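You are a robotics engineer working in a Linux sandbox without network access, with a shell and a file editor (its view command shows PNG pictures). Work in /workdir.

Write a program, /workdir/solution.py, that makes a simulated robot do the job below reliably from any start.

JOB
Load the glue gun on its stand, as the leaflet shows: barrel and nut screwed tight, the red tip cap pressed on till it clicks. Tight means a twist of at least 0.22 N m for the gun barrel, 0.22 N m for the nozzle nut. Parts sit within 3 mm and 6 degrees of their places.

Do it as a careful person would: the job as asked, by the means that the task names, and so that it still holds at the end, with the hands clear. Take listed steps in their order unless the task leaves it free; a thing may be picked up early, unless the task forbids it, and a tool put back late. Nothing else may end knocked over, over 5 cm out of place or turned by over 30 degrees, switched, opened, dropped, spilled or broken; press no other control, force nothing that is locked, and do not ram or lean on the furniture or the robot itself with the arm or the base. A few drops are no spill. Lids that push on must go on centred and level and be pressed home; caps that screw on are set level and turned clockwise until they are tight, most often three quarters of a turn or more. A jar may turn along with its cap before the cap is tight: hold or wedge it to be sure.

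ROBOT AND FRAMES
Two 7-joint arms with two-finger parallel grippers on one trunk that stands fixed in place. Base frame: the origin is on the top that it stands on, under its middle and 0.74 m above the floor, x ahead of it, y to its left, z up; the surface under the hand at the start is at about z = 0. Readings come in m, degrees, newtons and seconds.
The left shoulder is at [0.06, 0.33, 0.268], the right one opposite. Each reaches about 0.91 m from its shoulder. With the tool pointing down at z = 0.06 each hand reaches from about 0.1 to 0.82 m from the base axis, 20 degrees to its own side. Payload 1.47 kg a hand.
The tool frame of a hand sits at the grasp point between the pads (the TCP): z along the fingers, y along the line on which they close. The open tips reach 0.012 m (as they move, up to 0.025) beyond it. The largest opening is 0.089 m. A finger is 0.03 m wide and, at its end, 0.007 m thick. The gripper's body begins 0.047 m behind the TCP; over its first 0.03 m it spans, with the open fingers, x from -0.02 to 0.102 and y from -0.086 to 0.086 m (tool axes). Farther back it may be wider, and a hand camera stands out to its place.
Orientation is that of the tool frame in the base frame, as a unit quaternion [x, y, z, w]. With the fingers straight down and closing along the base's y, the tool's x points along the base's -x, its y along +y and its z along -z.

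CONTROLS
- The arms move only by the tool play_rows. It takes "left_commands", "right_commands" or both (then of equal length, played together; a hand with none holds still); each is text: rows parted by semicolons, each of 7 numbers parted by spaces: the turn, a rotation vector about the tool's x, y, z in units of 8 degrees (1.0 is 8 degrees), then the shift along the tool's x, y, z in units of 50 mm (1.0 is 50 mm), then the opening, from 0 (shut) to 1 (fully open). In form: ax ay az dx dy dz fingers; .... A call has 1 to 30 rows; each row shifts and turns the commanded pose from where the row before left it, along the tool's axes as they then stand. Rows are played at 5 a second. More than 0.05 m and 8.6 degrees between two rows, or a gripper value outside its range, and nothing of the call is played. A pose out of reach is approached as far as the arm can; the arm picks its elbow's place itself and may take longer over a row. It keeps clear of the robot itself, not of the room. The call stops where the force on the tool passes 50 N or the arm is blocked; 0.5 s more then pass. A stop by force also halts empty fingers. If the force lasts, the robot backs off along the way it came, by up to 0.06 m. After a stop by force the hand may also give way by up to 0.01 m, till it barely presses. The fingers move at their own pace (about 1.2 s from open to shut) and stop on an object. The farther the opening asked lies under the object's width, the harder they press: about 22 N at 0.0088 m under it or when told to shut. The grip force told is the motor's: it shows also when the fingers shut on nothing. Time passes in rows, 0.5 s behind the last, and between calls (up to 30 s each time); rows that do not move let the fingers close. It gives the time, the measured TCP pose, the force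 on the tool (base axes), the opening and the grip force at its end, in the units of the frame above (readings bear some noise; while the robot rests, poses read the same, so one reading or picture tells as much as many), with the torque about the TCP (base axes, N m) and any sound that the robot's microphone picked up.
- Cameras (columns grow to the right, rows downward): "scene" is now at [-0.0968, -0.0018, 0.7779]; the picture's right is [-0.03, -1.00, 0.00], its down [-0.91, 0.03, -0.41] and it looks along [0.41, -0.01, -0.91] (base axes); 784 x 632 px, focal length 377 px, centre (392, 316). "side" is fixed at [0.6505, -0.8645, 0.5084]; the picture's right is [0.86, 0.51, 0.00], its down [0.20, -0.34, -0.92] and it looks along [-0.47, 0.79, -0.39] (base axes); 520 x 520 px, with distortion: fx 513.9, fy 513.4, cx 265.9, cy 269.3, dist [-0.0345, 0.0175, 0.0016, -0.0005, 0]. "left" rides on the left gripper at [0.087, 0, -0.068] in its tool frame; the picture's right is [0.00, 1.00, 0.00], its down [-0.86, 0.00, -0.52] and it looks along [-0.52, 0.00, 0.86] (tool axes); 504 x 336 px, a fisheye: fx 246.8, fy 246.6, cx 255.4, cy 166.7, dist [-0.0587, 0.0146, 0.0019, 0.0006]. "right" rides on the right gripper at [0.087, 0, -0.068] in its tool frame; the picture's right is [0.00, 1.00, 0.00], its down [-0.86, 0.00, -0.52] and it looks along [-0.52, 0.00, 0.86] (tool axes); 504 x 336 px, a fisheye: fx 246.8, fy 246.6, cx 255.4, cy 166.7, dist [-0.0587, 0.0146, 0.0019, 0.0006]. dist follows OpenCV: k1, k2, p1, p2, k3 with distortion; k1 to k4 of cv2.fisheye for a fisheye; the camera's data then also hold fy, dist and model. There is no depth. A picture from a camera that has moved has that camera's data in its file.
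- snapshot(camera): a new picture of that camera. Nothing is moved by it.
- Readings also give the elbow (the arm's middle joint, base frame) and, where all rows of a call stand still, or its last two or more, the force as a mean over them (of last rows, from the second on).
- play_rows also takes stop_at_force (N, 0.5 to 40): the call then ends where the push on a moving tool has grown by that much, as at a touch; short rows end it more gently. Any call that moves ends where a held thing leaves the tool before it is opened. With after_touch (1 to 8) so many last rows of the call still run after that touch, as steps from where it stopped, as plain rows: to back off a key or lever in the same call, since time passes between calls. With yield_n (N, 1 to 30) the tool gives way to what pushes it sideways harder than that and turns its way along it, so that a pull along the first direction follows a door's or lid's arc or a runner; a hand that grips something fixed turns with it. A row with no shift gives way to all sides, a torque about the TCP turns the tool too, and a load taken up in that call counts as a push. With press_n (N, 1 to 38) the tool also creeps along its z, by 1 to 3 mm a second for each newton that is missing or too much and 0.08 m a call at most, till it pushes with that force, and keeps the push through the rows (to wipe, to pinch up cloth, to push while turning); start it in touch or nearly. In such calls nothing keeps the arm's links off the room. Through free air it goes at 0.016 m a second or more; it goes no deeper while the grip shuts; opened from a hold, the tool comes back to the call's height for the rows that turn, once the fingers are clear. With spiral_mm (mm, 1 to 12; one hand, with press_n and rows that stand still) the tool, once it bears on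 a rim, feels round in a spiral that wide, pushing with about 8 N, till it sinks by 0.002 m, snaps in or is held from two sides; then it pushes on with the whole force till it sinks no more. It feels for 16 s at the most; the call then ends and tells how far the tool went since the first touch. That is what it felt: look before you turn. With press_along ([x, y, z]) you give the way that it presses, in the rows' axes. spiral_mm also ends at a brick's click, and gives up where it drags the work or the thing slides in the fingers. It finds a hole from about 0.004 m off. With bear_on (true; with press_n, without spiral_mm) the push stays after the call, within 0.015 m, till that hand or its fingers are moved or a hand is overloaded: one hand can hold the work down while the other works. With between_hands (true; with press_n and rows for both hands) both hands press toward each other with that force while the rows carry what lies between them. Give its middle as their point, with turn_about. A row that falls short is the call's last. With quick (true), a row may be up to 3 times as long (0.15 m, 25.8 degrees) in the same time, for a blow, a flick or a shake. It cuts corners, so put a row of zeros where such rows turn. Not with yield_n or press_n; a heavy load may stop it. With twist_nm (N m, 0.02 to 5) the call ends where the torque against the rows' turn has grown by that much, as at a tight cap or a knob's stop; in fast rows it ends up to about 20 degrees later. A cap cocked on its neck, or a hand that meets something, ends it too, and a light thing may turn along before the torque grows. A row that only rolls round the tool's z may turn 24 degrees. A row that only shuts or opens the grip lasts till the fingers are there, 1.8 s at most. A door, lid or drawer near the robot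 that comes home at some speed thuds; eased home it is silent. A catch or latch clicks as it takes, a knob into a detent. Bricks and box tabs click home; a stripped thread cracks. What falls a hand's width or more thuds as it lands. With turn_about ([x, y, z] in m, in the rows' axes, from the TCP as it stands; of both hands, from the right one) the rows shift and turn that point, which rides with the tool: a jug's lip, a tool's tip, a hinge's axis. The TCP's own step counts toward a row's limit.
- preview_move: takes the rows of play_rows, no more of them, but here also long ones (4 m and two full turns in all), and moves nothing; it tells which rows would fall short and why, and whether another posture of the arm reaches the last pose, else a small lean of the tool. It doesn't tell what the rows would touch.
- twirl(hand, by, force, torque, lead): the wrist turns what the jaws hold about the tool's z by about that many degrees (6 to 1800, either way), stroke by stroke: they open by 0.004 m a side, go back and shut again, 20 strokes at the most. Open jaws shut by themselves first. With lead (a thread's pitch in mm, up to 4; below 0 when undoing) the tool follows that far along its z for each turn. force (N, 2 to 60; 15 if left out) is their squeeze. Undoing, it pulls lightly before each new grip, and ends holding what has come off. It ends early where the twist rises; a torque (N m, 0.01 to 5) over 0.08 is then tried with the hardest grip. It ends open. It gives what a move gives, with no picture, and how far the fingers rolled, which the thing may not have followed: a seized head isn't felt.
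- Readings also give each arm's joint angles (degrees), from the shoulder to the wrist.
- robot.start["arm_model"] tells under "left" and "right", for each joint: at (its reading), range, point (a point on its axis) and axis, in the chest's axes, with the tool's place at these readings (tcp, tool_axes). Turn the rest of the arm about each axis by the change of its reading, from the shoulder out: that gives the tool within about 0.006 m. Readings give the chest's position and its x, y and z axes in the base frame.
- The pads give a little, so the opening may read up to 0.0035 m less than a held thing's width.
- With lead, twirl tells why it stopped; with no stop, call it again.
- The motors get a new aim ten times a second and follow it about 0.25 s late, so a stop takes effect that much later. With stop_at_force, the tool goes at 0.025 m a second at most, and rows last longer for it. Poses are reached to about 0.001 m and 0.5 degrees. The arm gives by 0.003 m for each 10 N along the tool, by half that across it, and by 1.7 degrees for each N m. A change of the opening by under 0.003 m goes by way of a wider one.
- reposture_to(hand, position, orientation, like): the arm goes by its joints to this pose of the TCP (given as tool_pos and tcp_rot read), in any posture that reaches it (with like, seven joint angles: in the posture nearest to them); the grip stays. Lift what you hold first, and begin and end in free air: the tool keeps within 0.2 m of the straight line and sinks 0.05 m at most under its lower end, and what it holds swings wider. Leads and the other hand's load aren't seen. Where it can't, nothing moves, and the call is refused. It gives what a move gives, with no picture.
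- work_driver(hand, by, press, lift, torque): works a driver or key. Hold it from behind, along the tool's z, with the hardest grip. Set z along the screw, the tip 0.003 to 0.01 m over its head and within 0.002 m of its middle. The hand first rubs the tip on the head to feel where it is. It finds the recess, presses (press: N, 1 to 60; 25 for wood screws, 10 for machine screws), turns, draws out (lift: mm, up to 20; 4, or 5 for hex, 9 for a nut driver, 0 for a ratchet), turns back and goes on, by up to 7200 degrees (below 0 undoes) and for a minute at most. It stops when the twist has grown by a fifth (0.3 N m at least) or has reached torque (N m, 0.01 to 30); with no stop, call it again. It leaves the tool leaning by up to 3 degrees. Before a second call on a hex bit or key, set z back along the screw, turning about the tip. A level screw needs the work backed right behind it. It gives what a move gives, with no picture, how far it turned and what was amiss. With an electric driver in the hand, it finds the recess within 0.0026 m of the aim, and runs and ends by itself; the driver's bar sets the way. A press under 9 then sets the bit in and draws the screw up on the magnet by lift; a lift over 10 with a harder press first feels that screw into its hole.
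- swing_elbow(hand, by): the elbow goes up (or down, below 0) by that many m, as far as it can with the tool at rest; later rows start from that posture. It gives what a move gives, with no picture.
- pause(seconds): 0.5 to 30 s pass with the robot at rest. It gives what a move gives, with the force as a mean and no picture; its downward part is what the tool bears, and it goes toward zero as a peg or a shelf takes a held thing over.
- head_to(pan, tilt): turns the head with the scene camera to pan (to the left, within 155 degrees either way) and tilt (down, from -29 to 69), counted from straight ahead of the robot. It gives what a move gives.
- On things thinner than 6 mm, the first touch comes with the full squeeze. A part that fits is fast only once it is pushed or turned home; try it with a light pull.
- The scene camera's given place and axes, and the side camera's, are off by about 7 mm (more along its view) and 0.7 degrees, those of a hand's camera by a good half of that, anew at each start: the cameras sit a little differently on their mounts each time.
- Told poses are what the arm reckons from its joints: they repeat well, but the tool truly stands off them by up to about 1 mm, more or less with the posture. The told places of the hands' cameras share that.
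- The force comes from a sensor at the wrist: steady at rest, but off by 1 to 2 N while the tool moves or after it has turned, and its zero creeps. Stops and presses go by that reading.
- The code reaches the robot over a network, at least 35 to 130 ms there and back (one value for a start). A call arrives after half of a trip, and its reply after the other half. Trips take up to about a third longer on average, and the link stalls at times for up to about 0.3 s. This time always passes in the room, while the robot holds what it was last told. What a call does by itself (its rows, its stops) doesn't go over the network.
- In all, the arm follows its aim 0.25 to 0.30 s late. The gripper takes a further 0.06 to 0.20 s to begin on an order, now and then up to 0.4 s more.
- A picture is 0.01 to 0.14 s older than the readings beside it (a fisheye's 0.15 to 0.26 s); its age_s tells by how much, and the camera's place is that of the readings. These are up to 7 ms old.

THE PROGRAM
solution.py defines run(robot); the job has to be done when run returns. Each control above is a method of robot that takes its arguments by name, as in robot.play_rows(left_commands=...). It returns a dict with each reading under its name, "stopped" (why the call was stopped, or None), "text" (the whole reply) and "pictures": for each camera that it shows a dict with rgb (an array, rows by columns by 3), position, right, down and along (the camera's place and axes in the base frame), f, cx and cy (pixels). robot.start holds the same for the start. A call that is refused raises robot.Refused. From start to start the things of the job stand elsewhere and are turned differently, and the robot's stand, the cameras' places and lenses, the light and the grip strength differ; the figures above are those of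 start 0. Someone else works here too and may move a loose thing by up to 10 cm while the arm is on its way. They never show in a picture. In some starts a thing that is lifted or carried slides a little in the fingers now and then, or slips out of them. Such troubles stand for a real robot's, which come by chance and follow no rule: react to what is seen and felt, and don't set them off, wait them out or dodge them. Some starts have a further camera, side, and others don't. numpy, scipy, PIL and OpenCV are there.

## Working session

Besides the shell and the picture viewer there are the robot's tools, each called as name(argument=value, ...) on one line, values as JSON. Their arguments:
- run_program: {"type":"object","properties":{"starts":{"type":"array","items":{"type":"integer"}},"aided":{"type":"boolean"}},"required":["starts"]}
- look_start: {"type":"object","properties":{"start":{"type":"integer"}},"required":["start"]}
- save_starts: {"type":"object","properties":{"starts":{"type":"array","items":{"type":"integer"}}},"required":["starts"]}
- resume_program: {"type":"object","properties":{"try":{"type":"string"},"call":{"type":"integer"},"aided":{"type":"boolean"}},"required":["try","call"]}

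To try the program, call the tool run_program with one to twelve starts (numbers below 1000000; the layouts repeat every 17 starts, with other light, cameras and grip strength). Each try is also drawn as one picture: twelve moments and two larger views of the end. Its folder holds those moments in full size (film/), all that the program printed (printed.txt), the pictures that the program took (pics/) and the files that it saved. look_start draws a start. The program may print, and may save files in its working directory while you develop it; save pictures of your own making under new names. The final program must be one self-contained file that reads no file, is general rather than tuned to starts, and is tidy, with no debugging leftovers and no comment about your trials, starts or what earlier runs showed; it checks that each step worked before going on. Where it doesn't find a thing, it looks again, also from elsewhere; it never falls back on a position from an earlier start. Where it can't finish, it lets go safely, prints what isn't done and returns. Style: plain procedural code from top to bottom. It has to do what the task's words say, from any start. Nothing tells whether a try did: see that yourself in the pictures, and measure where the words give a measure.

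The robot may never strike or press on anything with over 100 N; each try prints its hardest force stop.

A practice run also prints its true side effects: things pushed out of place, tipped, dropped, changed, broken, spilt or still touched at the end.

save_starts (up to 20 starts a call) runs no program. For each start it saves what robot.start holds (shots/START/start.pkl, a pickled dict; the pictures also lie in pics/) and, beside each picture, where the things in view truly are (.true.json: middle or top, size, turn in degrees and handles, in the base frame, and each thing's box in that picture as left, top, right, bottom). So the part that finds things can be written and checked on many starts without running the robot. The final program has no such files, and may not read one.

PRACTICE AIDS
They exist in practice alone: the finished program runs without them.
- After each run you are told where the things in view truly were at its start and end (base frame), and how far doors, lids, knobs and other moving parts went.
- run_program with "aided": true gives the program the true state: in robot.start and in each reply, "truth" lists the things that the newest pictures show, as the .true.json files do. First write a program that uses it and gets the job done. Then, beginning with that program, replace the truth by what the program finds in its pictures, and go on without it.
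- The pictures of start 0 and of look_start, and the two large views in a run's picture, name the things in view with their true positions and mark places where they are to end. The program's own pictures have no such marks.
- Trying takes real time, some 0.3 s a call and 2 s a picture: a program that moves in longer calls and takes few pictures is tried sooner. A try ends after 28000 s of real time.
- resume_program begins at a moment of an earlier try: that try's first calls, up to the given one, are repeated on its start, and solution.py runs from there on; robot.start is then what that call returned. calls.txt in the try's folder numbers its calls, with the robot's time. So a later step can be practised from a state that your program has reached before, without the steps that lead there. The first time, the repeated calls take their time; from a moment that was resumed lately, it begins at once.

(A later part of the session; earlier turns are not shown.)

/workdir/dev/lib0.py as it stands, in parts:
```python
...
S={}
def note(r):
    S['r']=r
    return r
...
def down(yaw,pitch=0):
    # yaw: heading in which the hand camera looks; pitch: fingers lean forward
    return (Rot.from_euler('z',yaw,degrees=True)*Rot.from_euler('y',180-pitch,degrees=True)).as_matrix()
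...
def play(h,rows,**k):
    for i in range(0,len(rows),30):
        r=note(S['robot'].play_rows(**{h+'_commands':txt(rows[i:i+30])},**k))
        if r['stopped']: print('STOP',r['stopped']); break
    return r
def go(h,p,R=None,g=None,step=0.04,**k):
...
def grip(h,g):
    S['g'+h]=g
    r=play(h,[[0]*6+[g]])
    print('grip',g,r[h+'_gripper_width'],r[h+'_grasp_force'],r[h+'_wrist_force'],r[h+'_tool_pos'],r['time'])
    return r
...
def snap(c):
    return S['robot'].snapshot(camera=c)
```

run_program(starts=[3], aided=true)

```text
start 3: the program ran to its end; ended at 59 s after 51 calls; force stops 0; side effects: none; picture: runs/004_start3/film.png
truly, at the start (base frame, m): pusher disc middle [0.347, 0.028, 0.009], turned -73.0 degrees; short glue cartridge middle [0.248, 0.112, 0.051], turned 39.0 degrees; neck seal middle [0.46, -0.18, 0.027], turned -45.0 degrees; bead nozzle middle [0.504, -0.343, 0.034], turned 9.0 degrees; gun barrel middle [0.151, -0.018, 0.05], turned 175.0 degrees; nozzle nut middle [0.386, -0.264, 0.015], turned -151.0 degrees; tip cap middle [0.567, -0.136, 0.01], turned 45.0 degrees; leaflet middle [0.5, 0.104, 0.133], turned -45.0 degrees
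truly, at the end (base frame, m): pusher disc middle [0.347, 0.028, 0.009], turned -73.0 degrees; short glue cartridge middle [0.248, 0.112, 0.051], turned 39.0 degrees; neck seal middle [0.46, -0.18, 0.027], turned -45.0 degrees; bead nozzle middle [0.504, -0.343, 0.034], turned 9.0 degrees; gun barrel middle [0.151, -0.018, 0.05], turned 175.0 degrees; nozzle nut middle [0.386, -0.264, 0.015], turned -151.0 degrees; tip cap middle [0.567, -0.136, 0.01], turned 45.0 degrees; leaflet middle [0.5, 0.104, 0.133], turned -45.0 degrees
] F [0.0, 0.4, -0.2] w 0.0887 0.1 t 35.5 [94.4, 91.3, -122.0, 137.0, 66.5, 112.2, 133.1]
go right [ 0.3171 -0.1129  0.2   ] err [-0.5 -0.1 -0.3] [ 0.19 -0.17 -0.18] F [-0.4, -0.3, -0.5] w 0.0887 0.0 t 38.0 [139.2, 67.6, -119.0, 140.4, 54.0, 89.3, 127.9]
go right [ 0.3171 -0.1129  0.1   ] err [-0.8 -0.8  0.4] [-0.3   0.12 -0.13] F [-0.5, -0.5, -0.7] w 0.0887 0.1 t 39.2 [138.2, 68.6, -103.1, 147.8, 67.7, 79.0, 124.9]
go right [ 0.3171 -0.1129  0.2   ] err [ 0.7  0.5 -0.1] [ 0.11  0.04 -0.03] F [-0.5, -0.4, -0.5] w 0.0887 0.0 t 40.5 [138.7, 67.6, -118.8, 140.0, 54.0, 89.6, 127.9]
go right [0.347 0.038 0.2  ] err [ 0.8  0.  -0.4] [0.   0.16 0.08] F [-0.5, -1.1, -1.8] w 0.0887 0.1 t 42.5 [129.4, 55.1, -100.0, 115.8, 54.4, 83.2, 102.8]
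go right [0.347 0.038 0.08 ] err [-0.8 -0.2  0. ] [-0.08  0.24  0.16] F [-0.7, -1.0, -1.6] w 0.0887 0.0 t 43.7 [125.9, 60.5, -85.5, 122.8, 66.3, 71.3, 98.5]
go right [0.347 0.038 0.2  ] err [ 0.2 -0.4  0.1] [ 0.24 -0.08 -0.16] F [-0.7, -0.8, -1.6] w 0.0887 0.0 t 45.2 [129.9, 55.0, -100.3, 116.3, 54.4, 82.8, 102.5]
go right [ 0.151 -0.008  0.2  ] err [0.  0.4 0.1] [-0.08 -0.4  -0.08] F [-0.9, -0.9, -1.3] w 0.0887 0.0 t 47.2 [170.3, 72.3, -119.3, 140.1, 56.7, 93.7, 114.3]
go right [ 0.151 -0.008  0.14 ] err [ 0.  -0.1  0.3] [ 0.08  0.08 -0.08] F [-0.8, -1.0, -1.4] w 0.0887 0.1 t 48.2 [171.2, 74.4, -110.3, 145.4, 64.5, 88.2, 113.3]
go right [ 0.151 -0.008  0.2  ] err [-0.2 -0.3  0. ] [-0.16  0.    0.4 ] F [-0.3, -0.9, -1.5] w 0.0887 0.0 t 49.3 [170.0, 72.5, -119.2, 139.9, 56.6, 94.2, 114.7]
go right [0.248 0.122 0.2  ] err [ 0.1  1.3 -0.6] [-0.08  0.24 -0.16] F [-0.6, -0.7, -1.4] w 0.0887 0.0 t 51.2 [140.4, 51.9, -95.2, 110.8, 52.4, 81.3, 120.7]
go right [0.248 0.122 0.14 ] err [-0.1 -1.   0.1] [ 0.    0.16 -0.16] F [-0.6, -0.7, -1.2] w 0.0887 0.1 t 52.2 [139.4, 49.5, -86.6, 116.3, 53.4, 70.9, 120.7]
go right [0.248 0.122 0.2  ] err [-0.2  0.4  1.1] [ 0.16 -0.49 -0.16] F [-0.7, -0.7, -1.3] w 0.0887 0.1 t 53.4 [142.0, 46.3, -93.3, 112.3, 48.1, 76.7, 123.2]
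go right [ 0.5741 -0.1289  0.2   ] err [-0.6 -2.1 -0.9] [-0.11 -0.04  0.48] F [-0.4, -0.2, -0.7] w 0.0887 0.0 t 56.4 [80.3, 47.1, -81.3, 97.2, 47.6, 78.9, 126.5]
go right [ 0.5741 -0.1289  0.08  ] err [-0.7 -0.5  0.1] [-0.09  0.21 -0.13] F [-0.4, -0.7, -0.5] w 0.0887 0.0 t 57.7 [77.4, 54.7, -71.2, 103.7, 57.0, 67.0, 121.6]
go right [ 0.5741 -0.1289  0.2   ] err [-0.4 -0.2 -0.2] [ 0.3  -0.12 -0.13] F [-0.4, -0.6, -1.2] w 0.0887 0.1 t 59.0 [80.8, 46.9, -81.3, 97.3, 47.4, 78.3, 126.3]
```

```bash
cd /workdir; ls runs/004_start3 runs/004_start3/*/; sed -n 24,60p runs/004_start3/printed.txt | cut -c1-260; head -8 runs/004_start3/calls.txt | cut -c1-200; cat > dev/mont.py <<'E'
import sys,cv2,numpy as np
# usage: mont.py out cols scale files...
out,cols,sc=sys.argv[1],int(sys.argv[2]),float(sys.argv[3])
ims=[]
for f in sys.argv[4:]:
    im=cv2.imread(f); im=cv2.resize(im,None,fx=sc,fy=sc,interpolation=cv2.INTER_CUBIC if sc>1 else cv2.INTER_AREA)
    cv2.putText(im,f.split('/')[-1][:-4],(2,12),0,0.45,(0,255,255),1); ims.append(im)
H=max(i.shape[0] for i in ims);W=max(i.shape[1] for i in ims)
M=np.zeros((H*(-(-len(ims)//cols)),W*cols,3),np.uint8)
for k,i in enumerate(ims): M[k//cols*H:k//cols*H+i.shape[0],k%cols*W:k%cols*W+i.shape[1]]=i
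cv2.imwrite(out,M)
E
python3 dev/mont.py pics/a.png 2 1.5 $(ls runs/004_start3/pics/*left.png | tail -6);python3 dev/mont.py pics/b.png 3 1 $(ls runs/004_start3/pics/*right.png | tail -9)
python3 -c "
import cv2
a=cv2.imread('pics/a.png');cv2.imwrite('pics/a.png',a[::-1,::-1])"
```

```text
runs/004_start3:
calls.txt
film
film.png
pics
printed.txt
solution.py

runs/004_start3/film/:
00_0s.png
01_6s.png
02_11s.png
03_18s.png
04_25s.png
05_31s.png
06_31s.png
07_38s.png
08_44s.png
09_49s.png
10_56s.png
11_59s.png

runs/004_start3/pics/:
000_left.json
000_left.png
000_right.json
000_right.png
000_scene.json
000_scene.png
000_side.json
000_side.png
003_left.json
003_left.png
006_left.json
006_left.png
008_left.json
008_left.png
010_left.json
010_left.png
013_left.json
013_left.png
015_left.json
015_left.png
021_right.json
021_right.png
026_right.json
026_right.png
030_right.json
030_right.png
035_right.json
035_right.png
040_right.json
040_right.png
045_right.json
045_right.png
049_right.json
049_right.png
054_right.json
054_right.png
059_right.json
059_right.png
['stopped', 'text', 'time', 'left_tool_pos', 'left_tcp_rot', 'left_wrist_force', 'left_ft_torque', 'left_gripper_width', 'left_grasp_force', 'left_joint angles', 'left_elbow', 'right_tool_pos', 'right_tcp_rot', 'right_wrist_force', 'right_ft_torque', 'right_gr
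go left [0.4115 0.1993 0.2788] err [-0.6  0.6  0.8] [-0.34 -0.07  0.09] F [-1.5, 0.2, 0.5] w 0.0887 0.1 t 4.1 [30.8, -23.9, -1.8, 133.6, -16.7, 67.3, -99.8]
go left [0.5034 0.1074 0.2788] err [ 0.7 -0.7  1.3] [ 0.03 -0.15 -0.22] F [-1.5, 0.5, 0.6] w 0.0887 0.1 t 5.6 [32.0, 0.7, 1.0, 109.2, -16.0, 67.5, -96.0]
go left [0.5953 0.0155 0.2788] err [-0.2 -0.   0.1] [0.11 0.1  0.29] F [-1.5, 0.5, 0.7] w 0.0887 0.0 t 7.1 [34.0, 27.2, 2.5, 73.9, -16.3, 77.1, -95.6]
go left [0.3709 0.1587 0.1969] err [-1.6 -0.3 -0.5] [ 0.21  0.05 -0.09] F [-1.5, 0.5, 0.6] w 0.0887 0.0 t 9.5 [35.2, -22.3, 1.7, 145.7, -17.2, 55.5, -88.3]
go left [0.4628 0.0668 0.1969] err [ 0.9 -0.4 -0.4] [-0.04  0.06 -0.06] F [-1.6, 0.5, 0.9] w 0.0887 0.0 t 11.0 [35.4, 3.2, 3.8, 119.8, -18.1, 56.9, -85.7]
go left [ 0.5547 -0.0251  0.1969] err [-0.3 -0.2 -0.5] [-0.04  0.06 -0.06] F [-1.5, 0.1, 0.8] w 0.0887 0.1 t 12.5 [37.1, 27.6, 4.7, 86.3, -18.7, 66.4, -86.0]
taken ['stopped', 'text', 'taken', 'truth', 'pictures']
go left [0.3  0.3  0.35] err [-0.5  0.7  1.1] [ 0.34 -0.23  0.11] F [0.3, 0.0, 0.6] w 0.0887 0.1 t 15.6 [29.7, -48.2, -13.3, 134.1, -9.8, 93.0, -159.9]
go right [ 0.45 -0.25  0.25] err [ 0.1 -1.  -0.3] [0. 0. 0.] F [-0.2, 0.1, 0.1] w 0.0887 0.0 t 17.6 [118.0, 35.3, -119.1, 126.6, 31.5, 74.9, 164.6]
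go right [ 0.4771 -0.1829  0.2   ] err [-0.5  1.3  0.1] [-0.13  0.32 -0.18] F [-0.6, -0.2, -0.6] w 0.0887 0.1 t 19.5 [115.8, 19.5, -101.7, 124.4, 21.7, 61.7, 137.5]
go right [ 0.4771 -0.1829  0.08  ] err [ 1.2 -0.9  0.1] [ 0.13 -0.32 -0.03] F [-0.7, -0.7, -0.5] w 0.0887 0.0 t 21.1 [87.1, 23.2, -68.4, 132.3, 32.3, 43.2, 130.7]
go right [ 0.4771 -0.1829  0.2   ] err [-0.1  0.1  0. ] [-0.11 -0.04  0.08] F [-0.9, 0.1, -0.4] w 0.0887 0.1 t 22.4 [117.8, 17.4, -103.1, 124.9, 19.6, 60.7, 139.2]
go right [ 0.4771 -0.1971  0.2   ] err [0.2 2.2 0.1] [  0.02  -0.26 -12.48] F [0.1, 0.7, 0.6] w 0.0887 0.1 t 25.2 [77.7, 105.1, -127.6, 118.5, 86.1, 129.7, 175.4]
go right [ 0.4771 -0.1971  0.08  ] err [  0.3   2.  117. ] [  0.06  -0.15 -12.48] F [0.0, 0.6, 0.9] w 0.0887 0.0 t 26.1 [74.5, 109.4, -130.9, 118.7, 89.4, 134.4, 175.3]
go right [ 0.4771 -0.1971  0.2   ] err [ 0.2  2.1 -2.9] [  0.06  -0.15 -12.48] F [0.2, 0.6, 0.8] w 0.0887 0.1 t 27.0 [74.5, 109.3, -130.8, 118.6, 89.4, 134.4, 175.3]
go right [ 0.514 -0.343  0.2  ] err [-0.6 -0.5  0.1] [-0.23  0.34 -0.23] F [-0.2, 0.0, 0.1] w 0.0887 0.0 t 28.6 [63.0, 93.6, -119.3, 115.4, 79.8, 118.4, 125.8]
go right [ 0.514 -0.343  0.108] err [-0.1 -0.6 -0.3] [ 0.34 -0.23  0.23] F [-0.1, 0.3, 0.2] w 0.0887 0.1 t 29.8 [69.6, 98.9, -107.4, 123.0, 88.1, 109.0, 127.8]
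go right [ 0.514 -0.343  0.2  ] err [ 0.1 -0.1  0.9] [-0.23  0.    0.11] F [-0.3, 0.1, -0.2] w 0.0887 0.0 t 31.1 [64.8, 90.9, -117.7, 115.7, 78.2, 115.3, 126.7]
go right [ 0.396 -0.264  0.2  ] err [-0.1  0.1  0.1] [ 0.46 -0.11  0.11] F [0.1, 0.3, -0.2] w 0.0887 0.0 t 32.6 [88.0, 100.7, -125.4, 136.0, 70.5, 121.5, 129.9]
go right [ 0.396 -0.264  0.08 ] err [ 0.1  0.3 -0.7] [-0.11  0.34  0.  ] F [-0.4, 0.2, 0.1] w 0.0887 0.0 t 34.0 [101.1, 98.9, -102.6, 146.0, 84.4, 104.7, 135.5]
go right [ 0.396 -0.264  0.2  ] err [-0.9  0.3  0.7] [-0.11 -0.23  0.  ] F [0.0, 0.4, -0.2] w 0.0887 0.1 t 35.5 [94.4, 91.3, -122.0, 137.0, 66.5, 112.2, 133.1]
go right [ 0.3171 -0.1129  0.2   ] err [-0.5 -0.1 -0.3] [ 0.19 -0.17 -0.18] F [-0.4, -0.3, -0.5] w 0.0887 0.0 t 38.0 [139.2, 67.6, -119.0, 140.4, 54.0, 89.3, 127.9]
go right [ 0.3171 -0.1129  0.1   ] err [-0.8 -0.8  0.4] [-0.3   0.12 -0.13] F [-0.5, -0.5, -0.7] w 0.0887 0.1 t 39.2 [138.2, 68.6, -103.1, 147.8, 67.7, 79.0, 124.9]
go right [ 0.3171 -0.1129  0.2   ] err [ 0.7  0.5 -0.1] [ 0.11  0.04 -0.03] F [-0.5, -0.4, -0.5] w 0.0887 0.0 t 40.5 [138.7, 67.6, -118.8, 140.0, 54.0, 89.6, 127.9]
go right [0.347 0.038 0.2  ] err [ 0.8  0.  -0.4] [0.   0.16 0.08] F [-0.5, -1.1, -1.8] w 0.0887 0.1 t 42.5 [129.4, 55.1, -100.0, 115.8, 54.4, 83.2, 102.8]
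go right [0.347 0.038 0.08 ] err [-0.8 -0.2  0. ] [-0.08  0.24  0.16] F [-0.7, -1.0, -1.6] w 0.0887 0.0 t 43.7 [125.9, 60.5, -85.5, 122.8, 66.3, 71.3, 98.5]
go right [0.347 0.038 0.2  ] err [ 0.2 -0.4  0.1] [ 0.24 -0.08 -0.16] F [-0.7, -0.8, -1.6] w 0.0887 0.0 t 45.2 [129.9, 55.0, -100.3, 116.3, 54.4, 82.8, 102.5]
go right [ 0.151 -0.008  0.2  ] err [0.  0.4 0.1] [-0.08 -0.4  -0.08] F [-0.9, -0.9, -1.3] w 0.0887 0.0 t 47.2 [170.3, 72.3, -119.3, 140.1, 56.7, 93.7, 114.3]
go right [ 0.151 -0.008  0.14 ] err [ 0.  -0.1  0.3] [ 0.08  0.08 -0.08] F [-0.8, -1.0, -1.4] w 0.0887 0.1 t 48.2 [171.2, 74.4, -110.3, 145.4, 64.5, 88.2, 113.3]
go right [ 0.151 -0.008  0.2  ] err [-0.2 -0.3  0. ] [-0.16  0.    0.4 ] F [-0.3, -0.9, -1.5] w 0.0887 0.0 t 49.3 [170.0, 72.5, -119.2, 139.9, 56.6, 94.2, 114.7]
go right [0.248 0.122 0.2  ] err [ 0.1  1.3 -0.6] [-0.08  0.24 -0.16] F [-0.6, -0.7, -1.4] w 0.0887 0.0 t 51.2 [140.4, 51.9, -95.2, 110.8, 52.4, 81.3, 120.7]
go right [0.248 0.122 0.14 ] err [-0.1 -1.   0.1] [ 0.    0.16 -0.16] F [-0.6, -0.7, -1.2] w 0.0887 0.1 t 52.2 [139.4, 49.5, -86.6, 116.3, 53.4, 70.9, 120.7]
go right [0.248 0.122 0.2  ] err [-0.2  0.4  1.1] [ 0.16 -0.49 -0.16] F [-0.7, -0.7, -1.3] w 0.0887 0.1 t 53.4 [142.0, 46.3, -93.3, 112.3, 48.1, 76.7, 123.2]
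go right [ 0.5741 -0.1289  0.2   ] err [-0.6 -2.1 -0.9] [-0.11 -0.04  0.48] F [-0.4, -0.2, -0.7] w 0.0887 0.0 t 56.4 [80.3, 47.1, -81.3, 97.2, 47.6, 78.9, 126.5]
go right [ 0.5741 -0.1289  0.08  ] err [-0.7 -0.5  0.1] [-0.09  0.21 -0.13] F [-0.4, -0.7, -0.5] w 0.0887 0.0 t 57.7 [77.4, 54.7, -71.2, 103.7, 57.0, 67.0, 121.6]
go right [ 0.5741 -0.1289  0.2   ] err [-0.4 -0.2 -0.2] [ 0.3  -0.12 -0.13] F [-0.4, -0.6, -1.2] w 0.0887 0.1 t 59.0 [80.8, 46.9, -81.3, 97.3, 47.4, 78.3, 126.3]
1 1.9 s play_rows
2 4.1 s play_rows
3 4.2 s snapshot
4 5.6 s play_rows
5 5.7 s snapshot
6 7.1 s play_rows
7 7.2 s snapshot
8 9.5 s play_rows
```

View /workdir/pics/a.png

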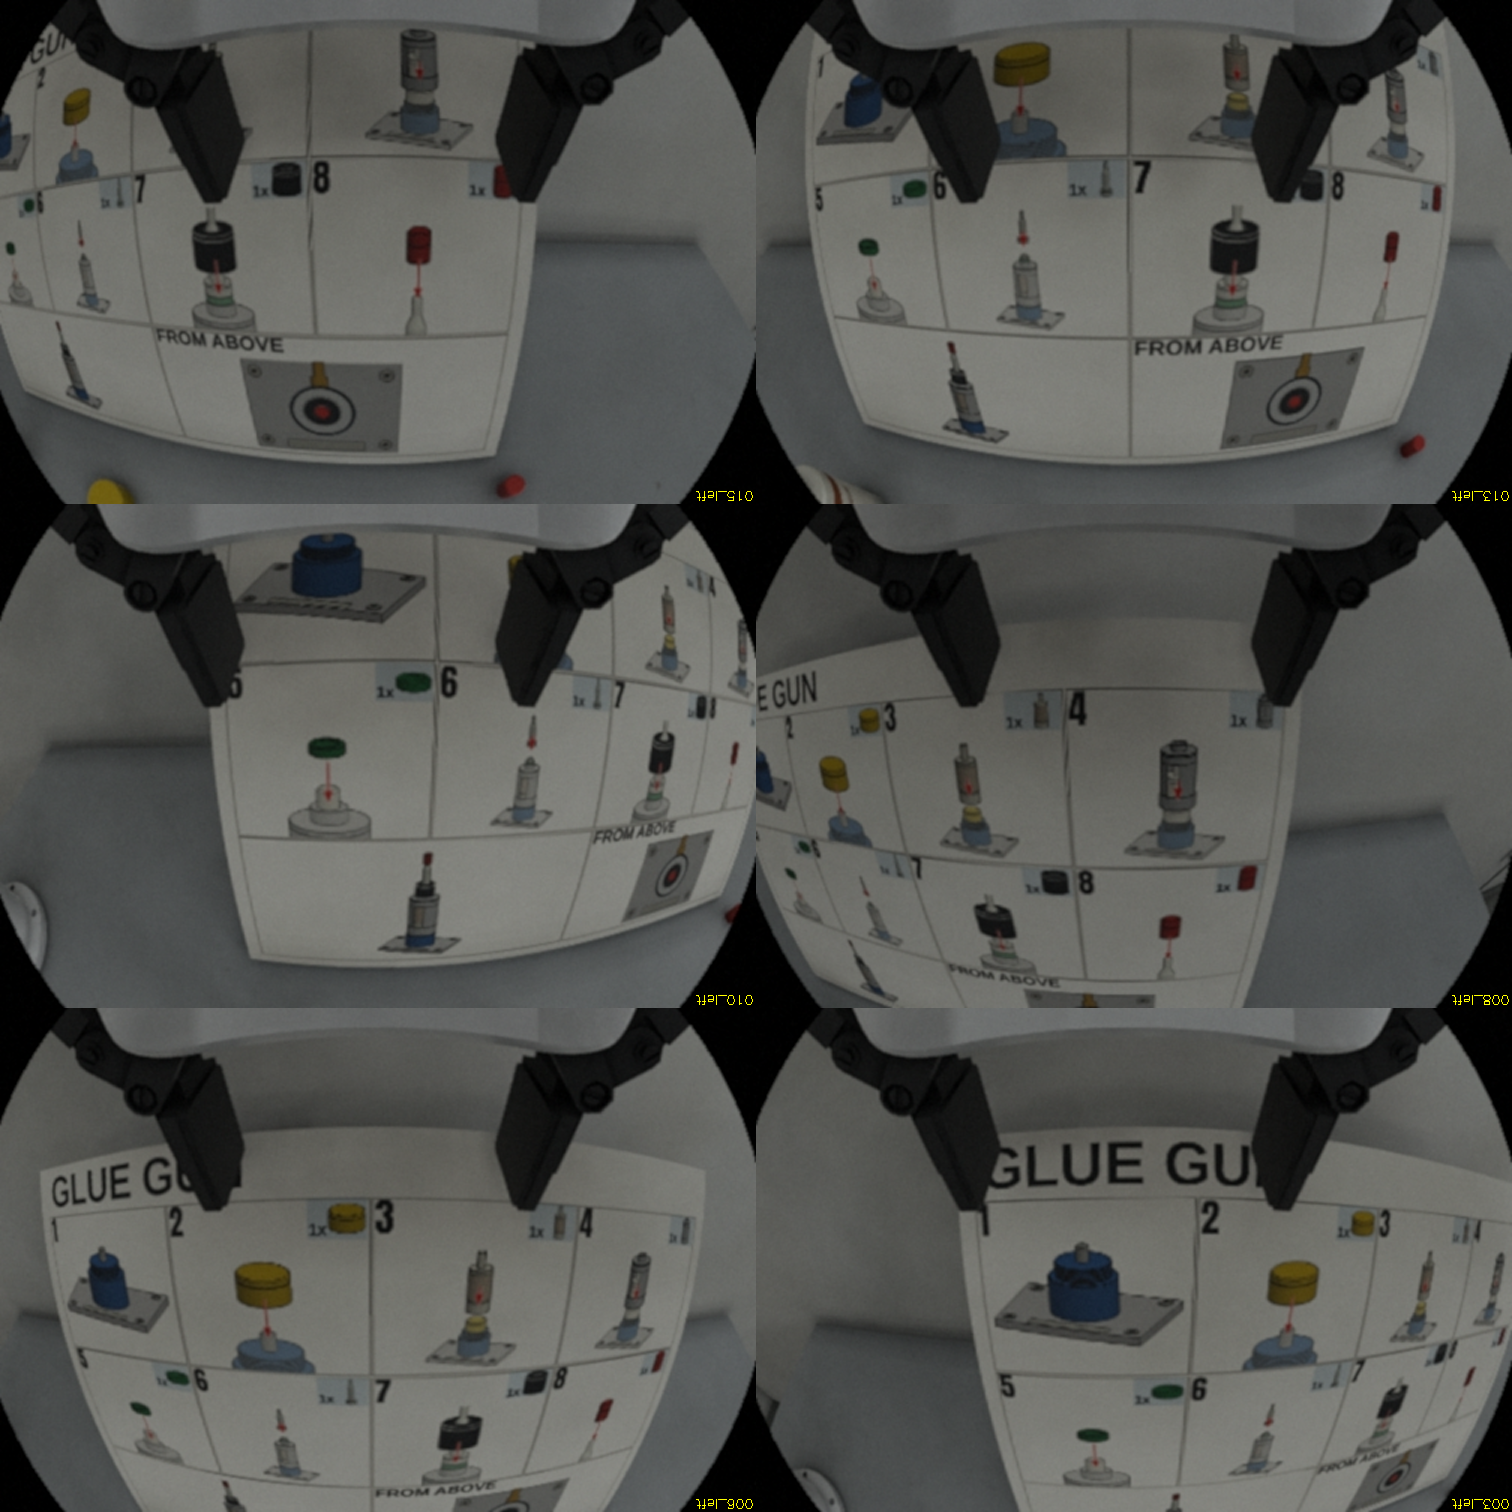

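View /workdir/pics/b.png

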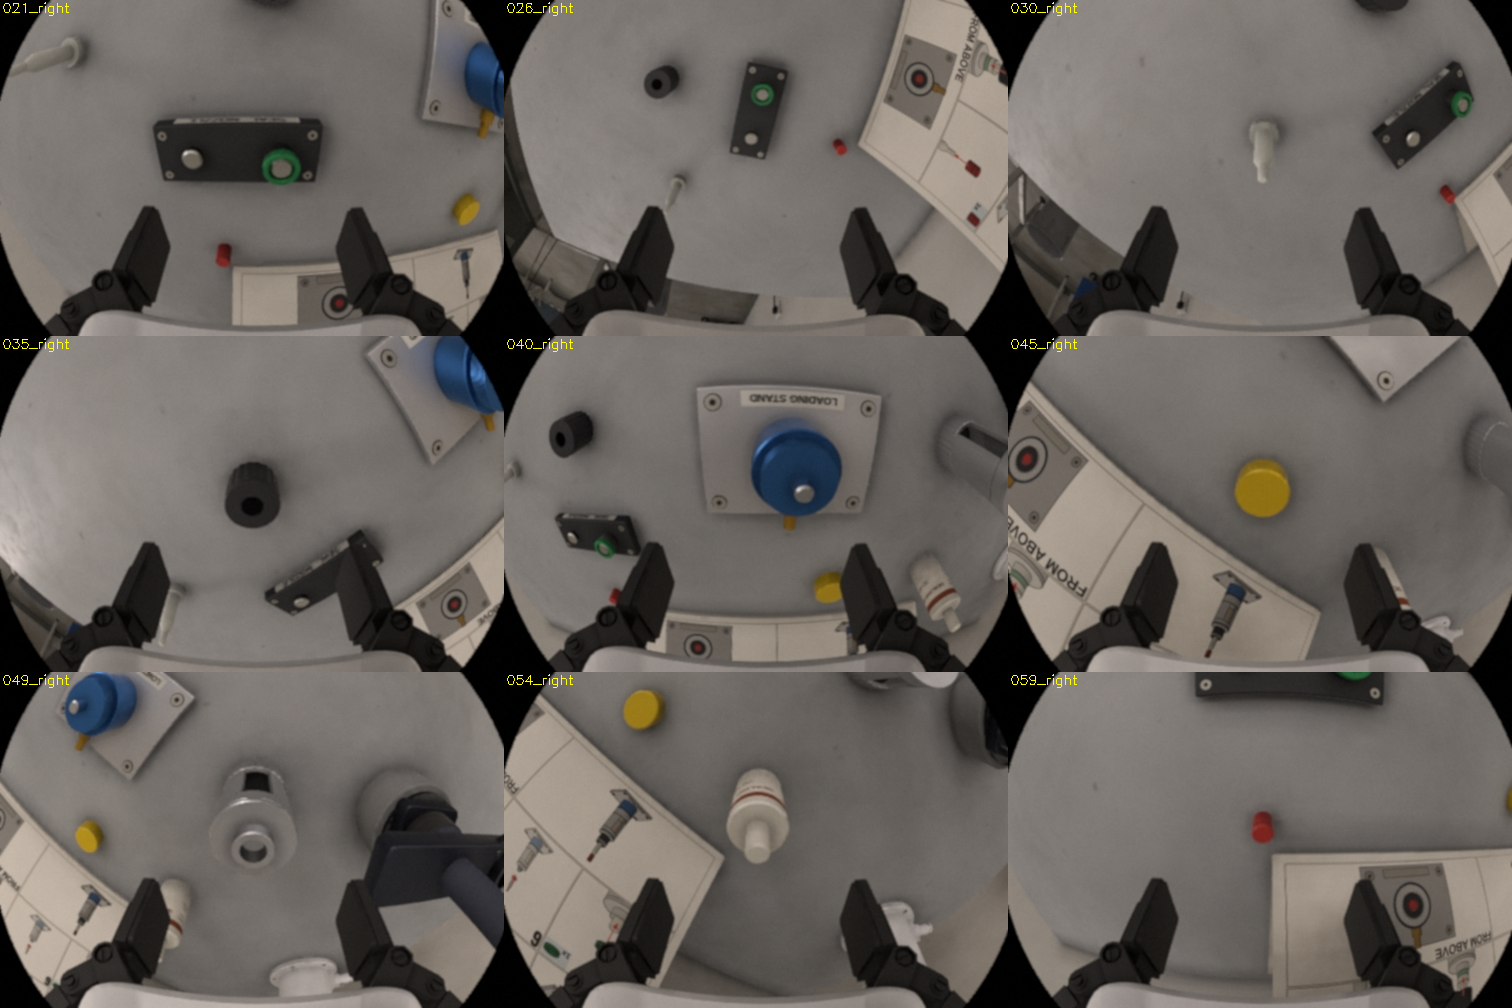

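```bash
cd /workdir; cat dev/lib0.py > solution.py; cat >> solution.py <<'E'
def run(robot):
    S['robot']=robot; note(robot.start)
    h='right'
    def show(tag):
        r=S['r']; print(tag,r[h+'_tool_pos'],r[h+'_tcp_rot'],r[h+'_wrist_force'],r['time'],r[h+'_joint angles'])
    go('left',[0.3,0.3,0.35],down(0))
    q=list(Rot.from_matrix(down(45)).as_quat())
    r=note(robot.reposture_to(hand=h,position=[0.3,-0.1,0.2],orientation=q,like=[44,0,0,100,0,100,170])); print(r['text'])
    show('rep')
    for i in range(3): play(h,[[0,0,0,0,0,0,1]]); show('zero')
    for i in range(5): play(h,[[0,0,0,0,0,0.004,1]]); show('0.2mm z')
    for i in range(5): play(h,[[0,0,0,0.004*1.414,0,0,1]]); show('0.2mm xy')
    for i in range(3):
        play(h,[[0,0,0,0,0,0.5,1]]*2); show('+50')
        play(h,[[0,0,0,0,0,0,1]]); show('zero')
        play(h,[[0,0,0,0,0,-0.5,1]]*2); show('-50')
        note(robot.pause(seconds=0.5)); show('pause')
    for i in range(2):
        play(h,[[0,0,0,0,0,0.1,1]]*10); show('+50 slow')
        play(h,[[0,0,0,0,0,-0.1,1]]*10); show('-50 slow')
    for i in range(4): play(h,[[0.025,0,0,0,0,0,1]]); show('0.2deg')
    for i in range(4): play(h,[[0,0,-2.5,0,0,0,1]]*3); show('-60deg')
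    print(robot.preview_move(right_commands='0 0 0 10 0 0 1; 0 0 0 0 10 0 1'))
    for g in (0.8,0.5,0.3,0.1,0,1): grip(h,g)
    r=snap(h); print({k:v for k,v in r.items() if k not in('pictures','truth')},{k:v for k,v in r['pictures'][h].items() if k!='rgb'})
E
```

```text
(no output)
```

run_program(starts=[3], aided=true)

```text
start 3: the program ran to its end; ended at 55 s after 47 calls; force stops 0; side effects: none; picture: runs/005_start3/film.png
truly, at the start (base frame, m): pusher disc middle [0.347, 0.028, 0.009], turned -73.0 degrees; short glue cartridge middle [0.248, 0.112, 0.051], turned 39.0 degrees; neck seal middle [0.46, -0.18, 0.027], turned -45.0 degrees; bead nozzle middle [0.504, -0.343, 0.034], turned 9.0 degrees; gun barrel middle [0.151, -0.018, 0.05], turned 175.0 degrees; nozzle nut middle [0.386, -0.264, 0.015], turned -151.0 degrees; tip cap middle [0.567, -0.136, 0.01], turned 45.0 degrees; leaflet middle [0.5, 0.104, 0.133], turned -45.0 degrees
truly, at the end (base frame, m): pusher disc middle [0.347, 0.028, 0.009], turned -73.0 degrees; short glue cartridge middle [0.248, 0.112, 0.051], turned 39.0 degrees; neck seal middle [0.46, -0.18, 0.027], turned -45.0 degrees; bead nozzle middle [0.504, -0.343, 0.034], turned 9.0 degrees; gun barrel middle [0.151, -0.018, 0.05], turned 175.0 degrees; nozzle nut middle [0.386, -0.264, 0.015], turned -151.0 degrees; tip cap middle [0.567, -0.136, 0.01], turned 45.0 degrees; leaflet middle [0.5, 0.104, 0.133], turned -45.0 degrees
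 0.0, 0.005] [-0.9, -1.3, -1.6] 44.8 [32.4, -25.9, 11.0, 146.3, 4.8, 59.4, -5.2]
-60deg [0.2989, -0.1009, 0.1987] [0.608, 0.794, 0.0, 0.008] [-0.7, -0.9, -1.1] 46.2 [42.8, -25.6, 1.4, 146.5, -0.3, 58.9, -60.9]
{'stopped': None, 'text': 'right hand would fall short: row 1, 2 (row 1: the arm would meet the other arm; short by 0.143 m and 0.0 degrees; no clear posture reaches the last pose from here)', 'right hand would fall short': 'row 1, 2 (row 1: the arm would meet the other arm; short by 0.143 m and 0.0 degrees; no clear posture reaches the last pose from here)', 'truth': [{'name': 'pusher disc', 'centre': [0.347, 0.028, 0.009], 'size': [0.035, 0.035, 0.018], 'yaw': -73.0, 'tilt': 0, 'foot_top_z': [0.0, 0.018]}, {'name': 'short glue cartridge', 'centre': [0.248, 0.112, 0.051], 'size': [0.04, 0.04, 0.102], 'yaw': 39.0, 'tilt': 0, 'foot_top_z': [0.0, 0.102]}, {'name': 'neck seal', 'centre': [0.46, -0.18, 0.027], 'size': [0.022, 0.022, 0.006], 'yaw': -45.0, 'tilt': 0, 'foot_top_z': [0.024, 0.03]}, {'name': 'bead nozzle', 'centre': [0.504, -0.343, 0.034], 'size': [0.022, 0.022, 0.068], 'yaw': 9.0, 'tilt': 0, 'foot_top_z': [0.0, 0.068]}, {'name': 'gun barrel', 'centre': [0.151, -0.018, 0.05], 'size': [0.054, 0.054, 0.1], 'yaw': 175.0, 'tilt': 0, 'foot_top_z': [0.0, 0.1]}, {'name': 'nozzle nut', 'centre': [0.386, -0.264, 0.015], 'size': [0.034, 0.034, 0.029], 'yaw': -151.0, 'tilt': 0, 'foot_top_z': [0.0, 0.029]}, {'name': 'tip cap', 'centre': [0.567, -0.136, 0.01], 'size': [0.014, 0.014, 0.02], 'yaw': 45.0, 'tilt': 0, 'foot_top_z': [0.0, 0.02]}, {'name': 'leaflet', 'centre': [0.5, 0.104, 0.133], 'size': [0.42, 0.193, 0.265], 'yaw': -45.0, 'tilt': 0, 'foot_top_z': [0.0, 0.265]}], 'pictures': {}}
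grip 0.8 0.0707 0.0 [-0.8, -0.8, -1.2] [0.2989, -0.1009, 0.1986] 47.7
grip 0.5 0.0439 0.1 [-0.7, -0.9, -0.9] [0.2989, -0.1009, 0.1986] 49.1
grip 0.3 0.0269 0.1 [-0.6, -1.0, -1.1] [0.2989, -0.1009, 0.1986] 50.3
grip 0.1 0.0082 0.1 [-0.6, -1.0, -1.0] [0.2989, -0.1009, 0.1985] 51.5
grip 0 0.0 22.7 [-0.5, -0.9, -0.9] [0.2989, -0.1009, 0.1985] 52.6
grip 1 0.0884 0.0 [-0.7, -0.9, -1.1] [0.299, -0.1008, 0.1988] 54.8
{'stopped': None, 'text': 'taken', 'taken': ''} {'position': array([ 0.2755, -0.0175,  0.2655]), 'right': array([0.9655, 0.2604, 0.0099]), 'down': array([ 0.2162, -0.8214,  0.5278]), 'along': array([ 0.1456, -0.5074, -0.8493]), 'f': 246.8, 'cx': 255.4, 'cy': 166.7, 'fy': 246.6, 'dist': array([-0.0587,  0.0146,  0.0019,  0.0006]), 'model': 'fisheye', 'age_s': 0.17}
```

```bash
cd /workdir; head -60 $(ls -d runs/*|tail -1)/printed.txt
```

```text
go left [0.3  0.3  0.35] err [-0.1  0.5  0. ] [0.11 0.   0.11] F [0.1, -0.1, 0.1] w 0.0887 0.0 t 2.2 [31.5, -48.3, -14.3, 134.0, -10.5, 93.2, -158.8]
time: 4.8
left_tool_pos: [0.3001, 0.2998, 0.3501]
left_tcp_rot: [0.001, 1.0, -0.001, 0.0]
left_wrist_force: [-0.1, 0.2, 0.0]
left_ft_torque: [-0.02, -0.01, 0.0]
left_gripper_width: 0.0887
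left_grasp_force: 0.1
left_joint angles: [31.5, -48.1, -14.2, 134.0, -10.5, 93.2, -158.8]
left_elbow: [-0.0899, 0.4371, 0.5009]
right_tool_pos: [0.2996, -0.1002, 0.1995]
right_tcp_rot: [-0.384, 0.923, 0.0, 0.001]
right_wrist_force: [-0.5, -0.3, -0.7]
right_ft_torque: [-0.02, -0.07, 0.03]
right_gripper_width: 0.0887
right_grasp_force: 0.1
right_joint angles: [-1.8, -34.1, 41.1, 145.2, 24.3, 63.9, 157.6]
right_elbow: [-0.071, -0.2909, 0.5331]
chest position: [-0.0001, -0.0002, 0.2681]
chest axes: [[1.0, -0.0001, 0.0], [0.0001, 1.0, 0.0], [0.0, 0.0, 1.0]]
head pan, tilt: [-5.1, 62.0]
rep [0.2996, -0.1002, 0.1995] [-0.384, 0.923, 0.0, 0.001] [-0.5, -0.3, -0.7] 4.8 [-1.8, -34.1, 41.1, 145.2, 24.3, 63.9, 157.6]
zero [0.2999, -0.0999, 0.1999] [-0.384, 0.923, 0.002, 0.001] [-0.6, -0.5, -1.0] 5.6 [-1.8, -34.0, 41.0, 145.1, 24.3, 63.9, 157.7]
zero [0.2999, -0.0999, 0.1999] [-0.384, 0.923, 0.001, 0.0] [-0.4, -0.3, -1.0] 6.4 [-1.8, -34.0, 41.0, 145.1, 24.3, 63.9, 157.7]
zero [0.2999, -0.0999, 0.1999] [-0.384, 0.923, 0.002, 0.001] [-0.5, -0.4, -0.9] 7.2 [-1.8, -34.0, 41.0, 145.1, 24.3, 63.9, 157.7]
0.2mm z [0.2999, -0.0999, 0.1999] [-0.384, 0.923, 0.002, 0.001] [-0.6, -0.4, -0.9] 8.0 [-1.8, -34.0, 41.0, 145.1, 24.3, 63.9, 157.7]
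0.2mm z [0.2999, -0.0999, 0.1999] [-0.384, 0.923, 0.002, 0.001] [-0.6, -0.5, -0.9] 8.9 [-1.8, -34.0, 41.0, 145.1, 24.3, 63.9, 157.7]
0.2mm z [0.2998, -0.0999, 0.1989] [-0.384, 0.923, 0.002, 0.001] [-0.5, -0.4, -0.9] 9.7 [-1.8, -34.0, 41.1, 145.2, 24.3, 63.7, 157.7]
0.2mm z [0.2999, -0.0999, 0.199] [-0.384, 0.923, 0.002, 0.001] [-0.6, -0.3, -1.0] 10.5 [-1.8, -34.0, 41.1, 145.2, 24.3, 63.7, 157.7]
0.2mm z [0.2999, -0.0999, 0.199] [-0.384, 0.923, 0.002, 0.001] [-0.6, -0.5, -1.0] 11.3 [-1.8, -34.0, 41.1, 145.2, 24.3, 63.7, 157.7]
0.2mm xy [0.2999, -0.0999, 0.199] [-0.384, 0.923, 0.002, 0.001] [-0.5, -0.7, -1.1] 12.2 [-1.8, -34.0, 41.1, 145.2, 24.3, 63.7, 157.7]
0.2mm xy [0.2999, -0.0999, 0.199] [-0.384, 0.923, 0.002, 0.001] [-0.4, -0.5, -1.0] 13.0 [-1.8, -34.0, 41.1, 145.2, 24.3, 63.7, 157.7]
0.2mm xy [0.299, -0.1009, 0.199] [-0.384, 0.923, 0.002, 0.001] [-0.1, -0.8, -0.9] 13.8 [-1.6, -34.3, 40.9, 145.5, 24.5, 63.8, 157.5]
0.2mm xy [0.299, -0.1009, 0.199] [-0.384, 0.923, 0.002, 0.001] [-0.3, -0.6, -1.0] 14.6 [-1.6, -34.3, 40.9, 145.4, 24.5, 63.8, 157.6]
0.2mm xy [0.299, -0.1009, 0.199] [-0.384, 0.923, 0.002, 0.001] [-0.1, -0.6, -1.1] 15.4 [-1.6, -34.3, 40.9, 145.4, 24.5, 63.8, 157.6]
+50 [0.2987, -0.1015, 0.149] [-0.384, 0.923, 0.001, 0.0] [-0.3, -0.4, -0.7] 16.5 [-2.6, -29.5, 45.5, 150.6, 25.9, 53.8, 157.8]
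zero [0.2985, -0.1016, 0.1491] [-0.384, 0.923, 0.002, 0.001] [-0.6, -0.3, -0.7] 17.3 [-2.5, -29.6, 45.4, 150.7, 26.0, 53.8, 157.8]
-50 [0.2984, -0.1012, 0.1989] [-0.384, 0.923, 0.002, 0.002] [-0.4, -0.7, -0.7] 18.3 [-1.7, -34.6, 41.0, 145.6, 24.7, 63.9, 157.4]
pause [0.2986, -0.1011, 0.1987] [-0.384, 0.923, 0.001, 0.001] [-0.4, -0.4, -0.6] 19.4 [-1.8, -34.4, 41.1, 145.5, 24.6, 63.9, 157.4]
+50 [0.2985, -0.1009, 0.1489] [-0.384, 0.923, 0.001, 0.001] [-0.6, -0.4, -0.5] 20.4 [-2.7, -29.5, 45.8, 150.6, 26.1, 53.9, 157.8]
zero [0.2984, -0.101, 0.1492] [-0.384, 0.923, 0.001, 0.001] [-0.6, -0.4, -0.6] 21.2 [-2.6, -29.6, 45.7, 150.6, 26.1, 53.8, 157.8]
-50 [0.2984, -0.1007, 0.1995] [-0.384, 0.923, 0.002, 0.002] [-0.4, -0.3, -0.8] 22.3 [-1.9, -34.7, 41.2, 145.5, 24.8, 64.0, 157.4]
pause [0.2986, -0.1006, 0.1993] [-0.384, 0.923, 0.001, 0.001] [-0.6, -0.4, -0.9] 23.3 [-1.9, -34.5, 41.2, 145.4, 24.7, 64.0, 157.4]
+50 [0.2986, -0.1013, 0.1489] [-0.384, 0.923, 0.001, 0.001] [-0.4, -0.4, -0.7] 24.4 [-2.9, -29.6, 45.9, 150.6, 26.2, 53.9, 157.6]
zero [0.2986, -0.1014, 0.1491] [-0.384, 0.923, 0.001, 0.001] [-0.2, -0.5, -0.5] 25.2 [-2.8, -29.7, 45.8, 150.7, 26.3, 53.9, 157.6]
-50 [0.2985, -0.1012, 0.1991] [-0.384, 0.923, 0.002, 0.002] [-0.7, -0.5, -0.7] 26.2 [-2.0, -34.7, 41.3, 145.6, 24.9, 63.9, 157.2]
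pause [0.2987, -0.1011, 0.1989] [-0.384, 0.923, 0.001, 0.001] [-0.7, -0.5, -0.7] 27.3 [-2.1, -34.6, 41.4, 145.5, 24.8, 64.0, 157.2]
+50 slow [0.299, -0.101, 0.149] [-0.384, 0.923, 0.001, 0.001] [-0.5, -0.5, -0.7] 29.9 [-3.1, -29.7, 46.0, 150.6, 26.3, 53.9, 157.6]
-50 slow [0.2987, -0.1012, 0.1995] [-0.384, 0.923, 0.001, 0.001] [-0.3, -0.5, -1.0] 32.5 [-2.2, -34.8, 41.4, 145.4, 24.9, 64.1, 157.1]
+50 slow [0.2988, -0.1014, 0.1489] [-0.384, 0.923, 0.001, 0.001] [-0.3, -0.1, -0.4] 35.2 [-3.2, -29.8, 46.1, 150.6, 26.4, 54.0, 157.4]
-50 slow [0.2993, -0.1012, 0.1989] [-0.384, 0.923, 0.002, 0.001] [-0.4, -0.6, -0.6] 37.8 [-2.4, -34.7, 41.6, 145.4, 25.0, 64.0, 157.1]
0.2deg [0.2993, -0.101, 0.1987] [-0.384, 0.923, -0.002, -0.001] [-0.5, -0.4, -0.6] 38.6 [-2.7, -34.4, 42.0, 145.1, 24.5, 64.2, 157.4]
0.2deg [0.2993, -0.101, 0.1987] [-0.384, 0.923, -0.002, -0.001] [-0.5, -0.3, -0.7] 39.4 [-2.7, -34.4, 42.0, 145.1, 24.5, 64.2, 157.5]
0.2deg [0.2991, -0.101, 0.1987] [-0.384, 0.923, -0.005, 0.003] [-0.4, -0.2, -0.6] 40.3 [-2.5, -34.9, 42.1, 145.4, 24.6, 63.9, 157.5]
0.2deg [0.2992, -0.1011, 0.1987] [-0.384, 0.923, -0.005, 0.003] [-0.5, -0.4, -0.6] 41.1 [-2.5, -34.8, 42.1, 145.4, 24.6, 63.9, 157.5]
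-60deg [0.2992, -0.1016, 0.1989] [0.794, -0.608, 0.006, 0.0] [-1.1, -1.1, -1.7] 42.3 [9.8, -30.1, 31.5, 146.0, 16.5, 61.3, 104.6]
-60deg [0.2988, -0.1013, 0.1985] [0.992, -0.129, 0.005, 0.006] [-1.0, -1.2, -2.1] 43.5 [21.4, -27.3, 21.2, 146.2, 10.0, 60.0, 50.2]
-60deg [0.2984, -0.101, 0.1986] [0.923, 0.384, 0.0, 0.005] [-0.9, -1.3, -1.6] 44.8 [32.4, -25.9, 11.0, 146.3, 4.8, 59.4, -5.2]
-60deg [0.2989, -0.1009, 0.1987] [0.608, 0.794, 0.0, 0.008] [-0.7, -0.9, -1.1] 46.2 [42.8, -25.6, 1.4, 146.5, -0.3, 58.9, -60.9]
{'stopped': None, 'text': 'right hand would fall short: row 1, 2 (row 1: the arm would meet the other arm; short by 0.143 m and 0.0 degrees; no clear posture reaches the last pose from here)', 'right hand would fall short': 'row 1, 2 (row 1: the arm would meet the other arm; short by 0.143 m and 0.0 degrees; no clear posture reaches the last pose from here)', 'truth': [{'name': 'pusher disc', 'centre': [0.347, 0.028, 0.009], 'size': [0.035, 0.035, 0.018], 'yaw': -73.0, 'tilt': 0, 'foot_top_z': [0.0, 0.018]}, {'name': 'short glue cartridge', 'centre': [0.248, 0.112, 0.051], 'size': [0.04, 0.04, 0.102], 'yaw': 39.0, 'tilt': 0, 'foot_top_z': [0.0, 0.102]}, {'name': 'neck seal', 'centre': [0.46, -0.18, 0.027], 'size': [0.022, 0.022, 0.006], 'yaw': -45.0, 'tilt': 0, 'foot_top_z': [0.024, 0.03]}, {'name': 'bead nozzle', 'centre': [0.504, -0.343, 0.034], 'size': [0.022, 0.022, 0.068], 'yaw': 9.0, 'tilt': 0, 'foot_top_z': [0.0, 0.068]}, {'name': 'gun barrel', 'centre': [0.151, -0.018, 0.05], 'size': [0.054, 0.054, 0.1], 'yaw': 175.0, 'tilt': 0, 'foot_top_z': [0.0, 0.1]}, {'name': 'nozzle nut', 'centre': [0.386, -0.264, 0.015], 'size': [0.034, 0.034, 0.029], 'yaw': -151.0, 'tilt': 0, 'foot_top_z': [0.0, 0.029]}, {'name': 'tip cap', 'centre': [0.567, -0.136, 0.01], 'size':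 [0.014, 0.014, 0.02], 'yaw': 45.0, 'tilt': 0, 'foot_top_z': [0.0, 0.02]}, {'name': 'leaflet', 'centre': [0.5, 0.104, 0.133], 'size': [0.42, 0.193, 0.265], 'yaw': -45.0, 'tilt': 0, 'foot_top_z': [0.0, 0.265]}], 'pictures': {}}
```

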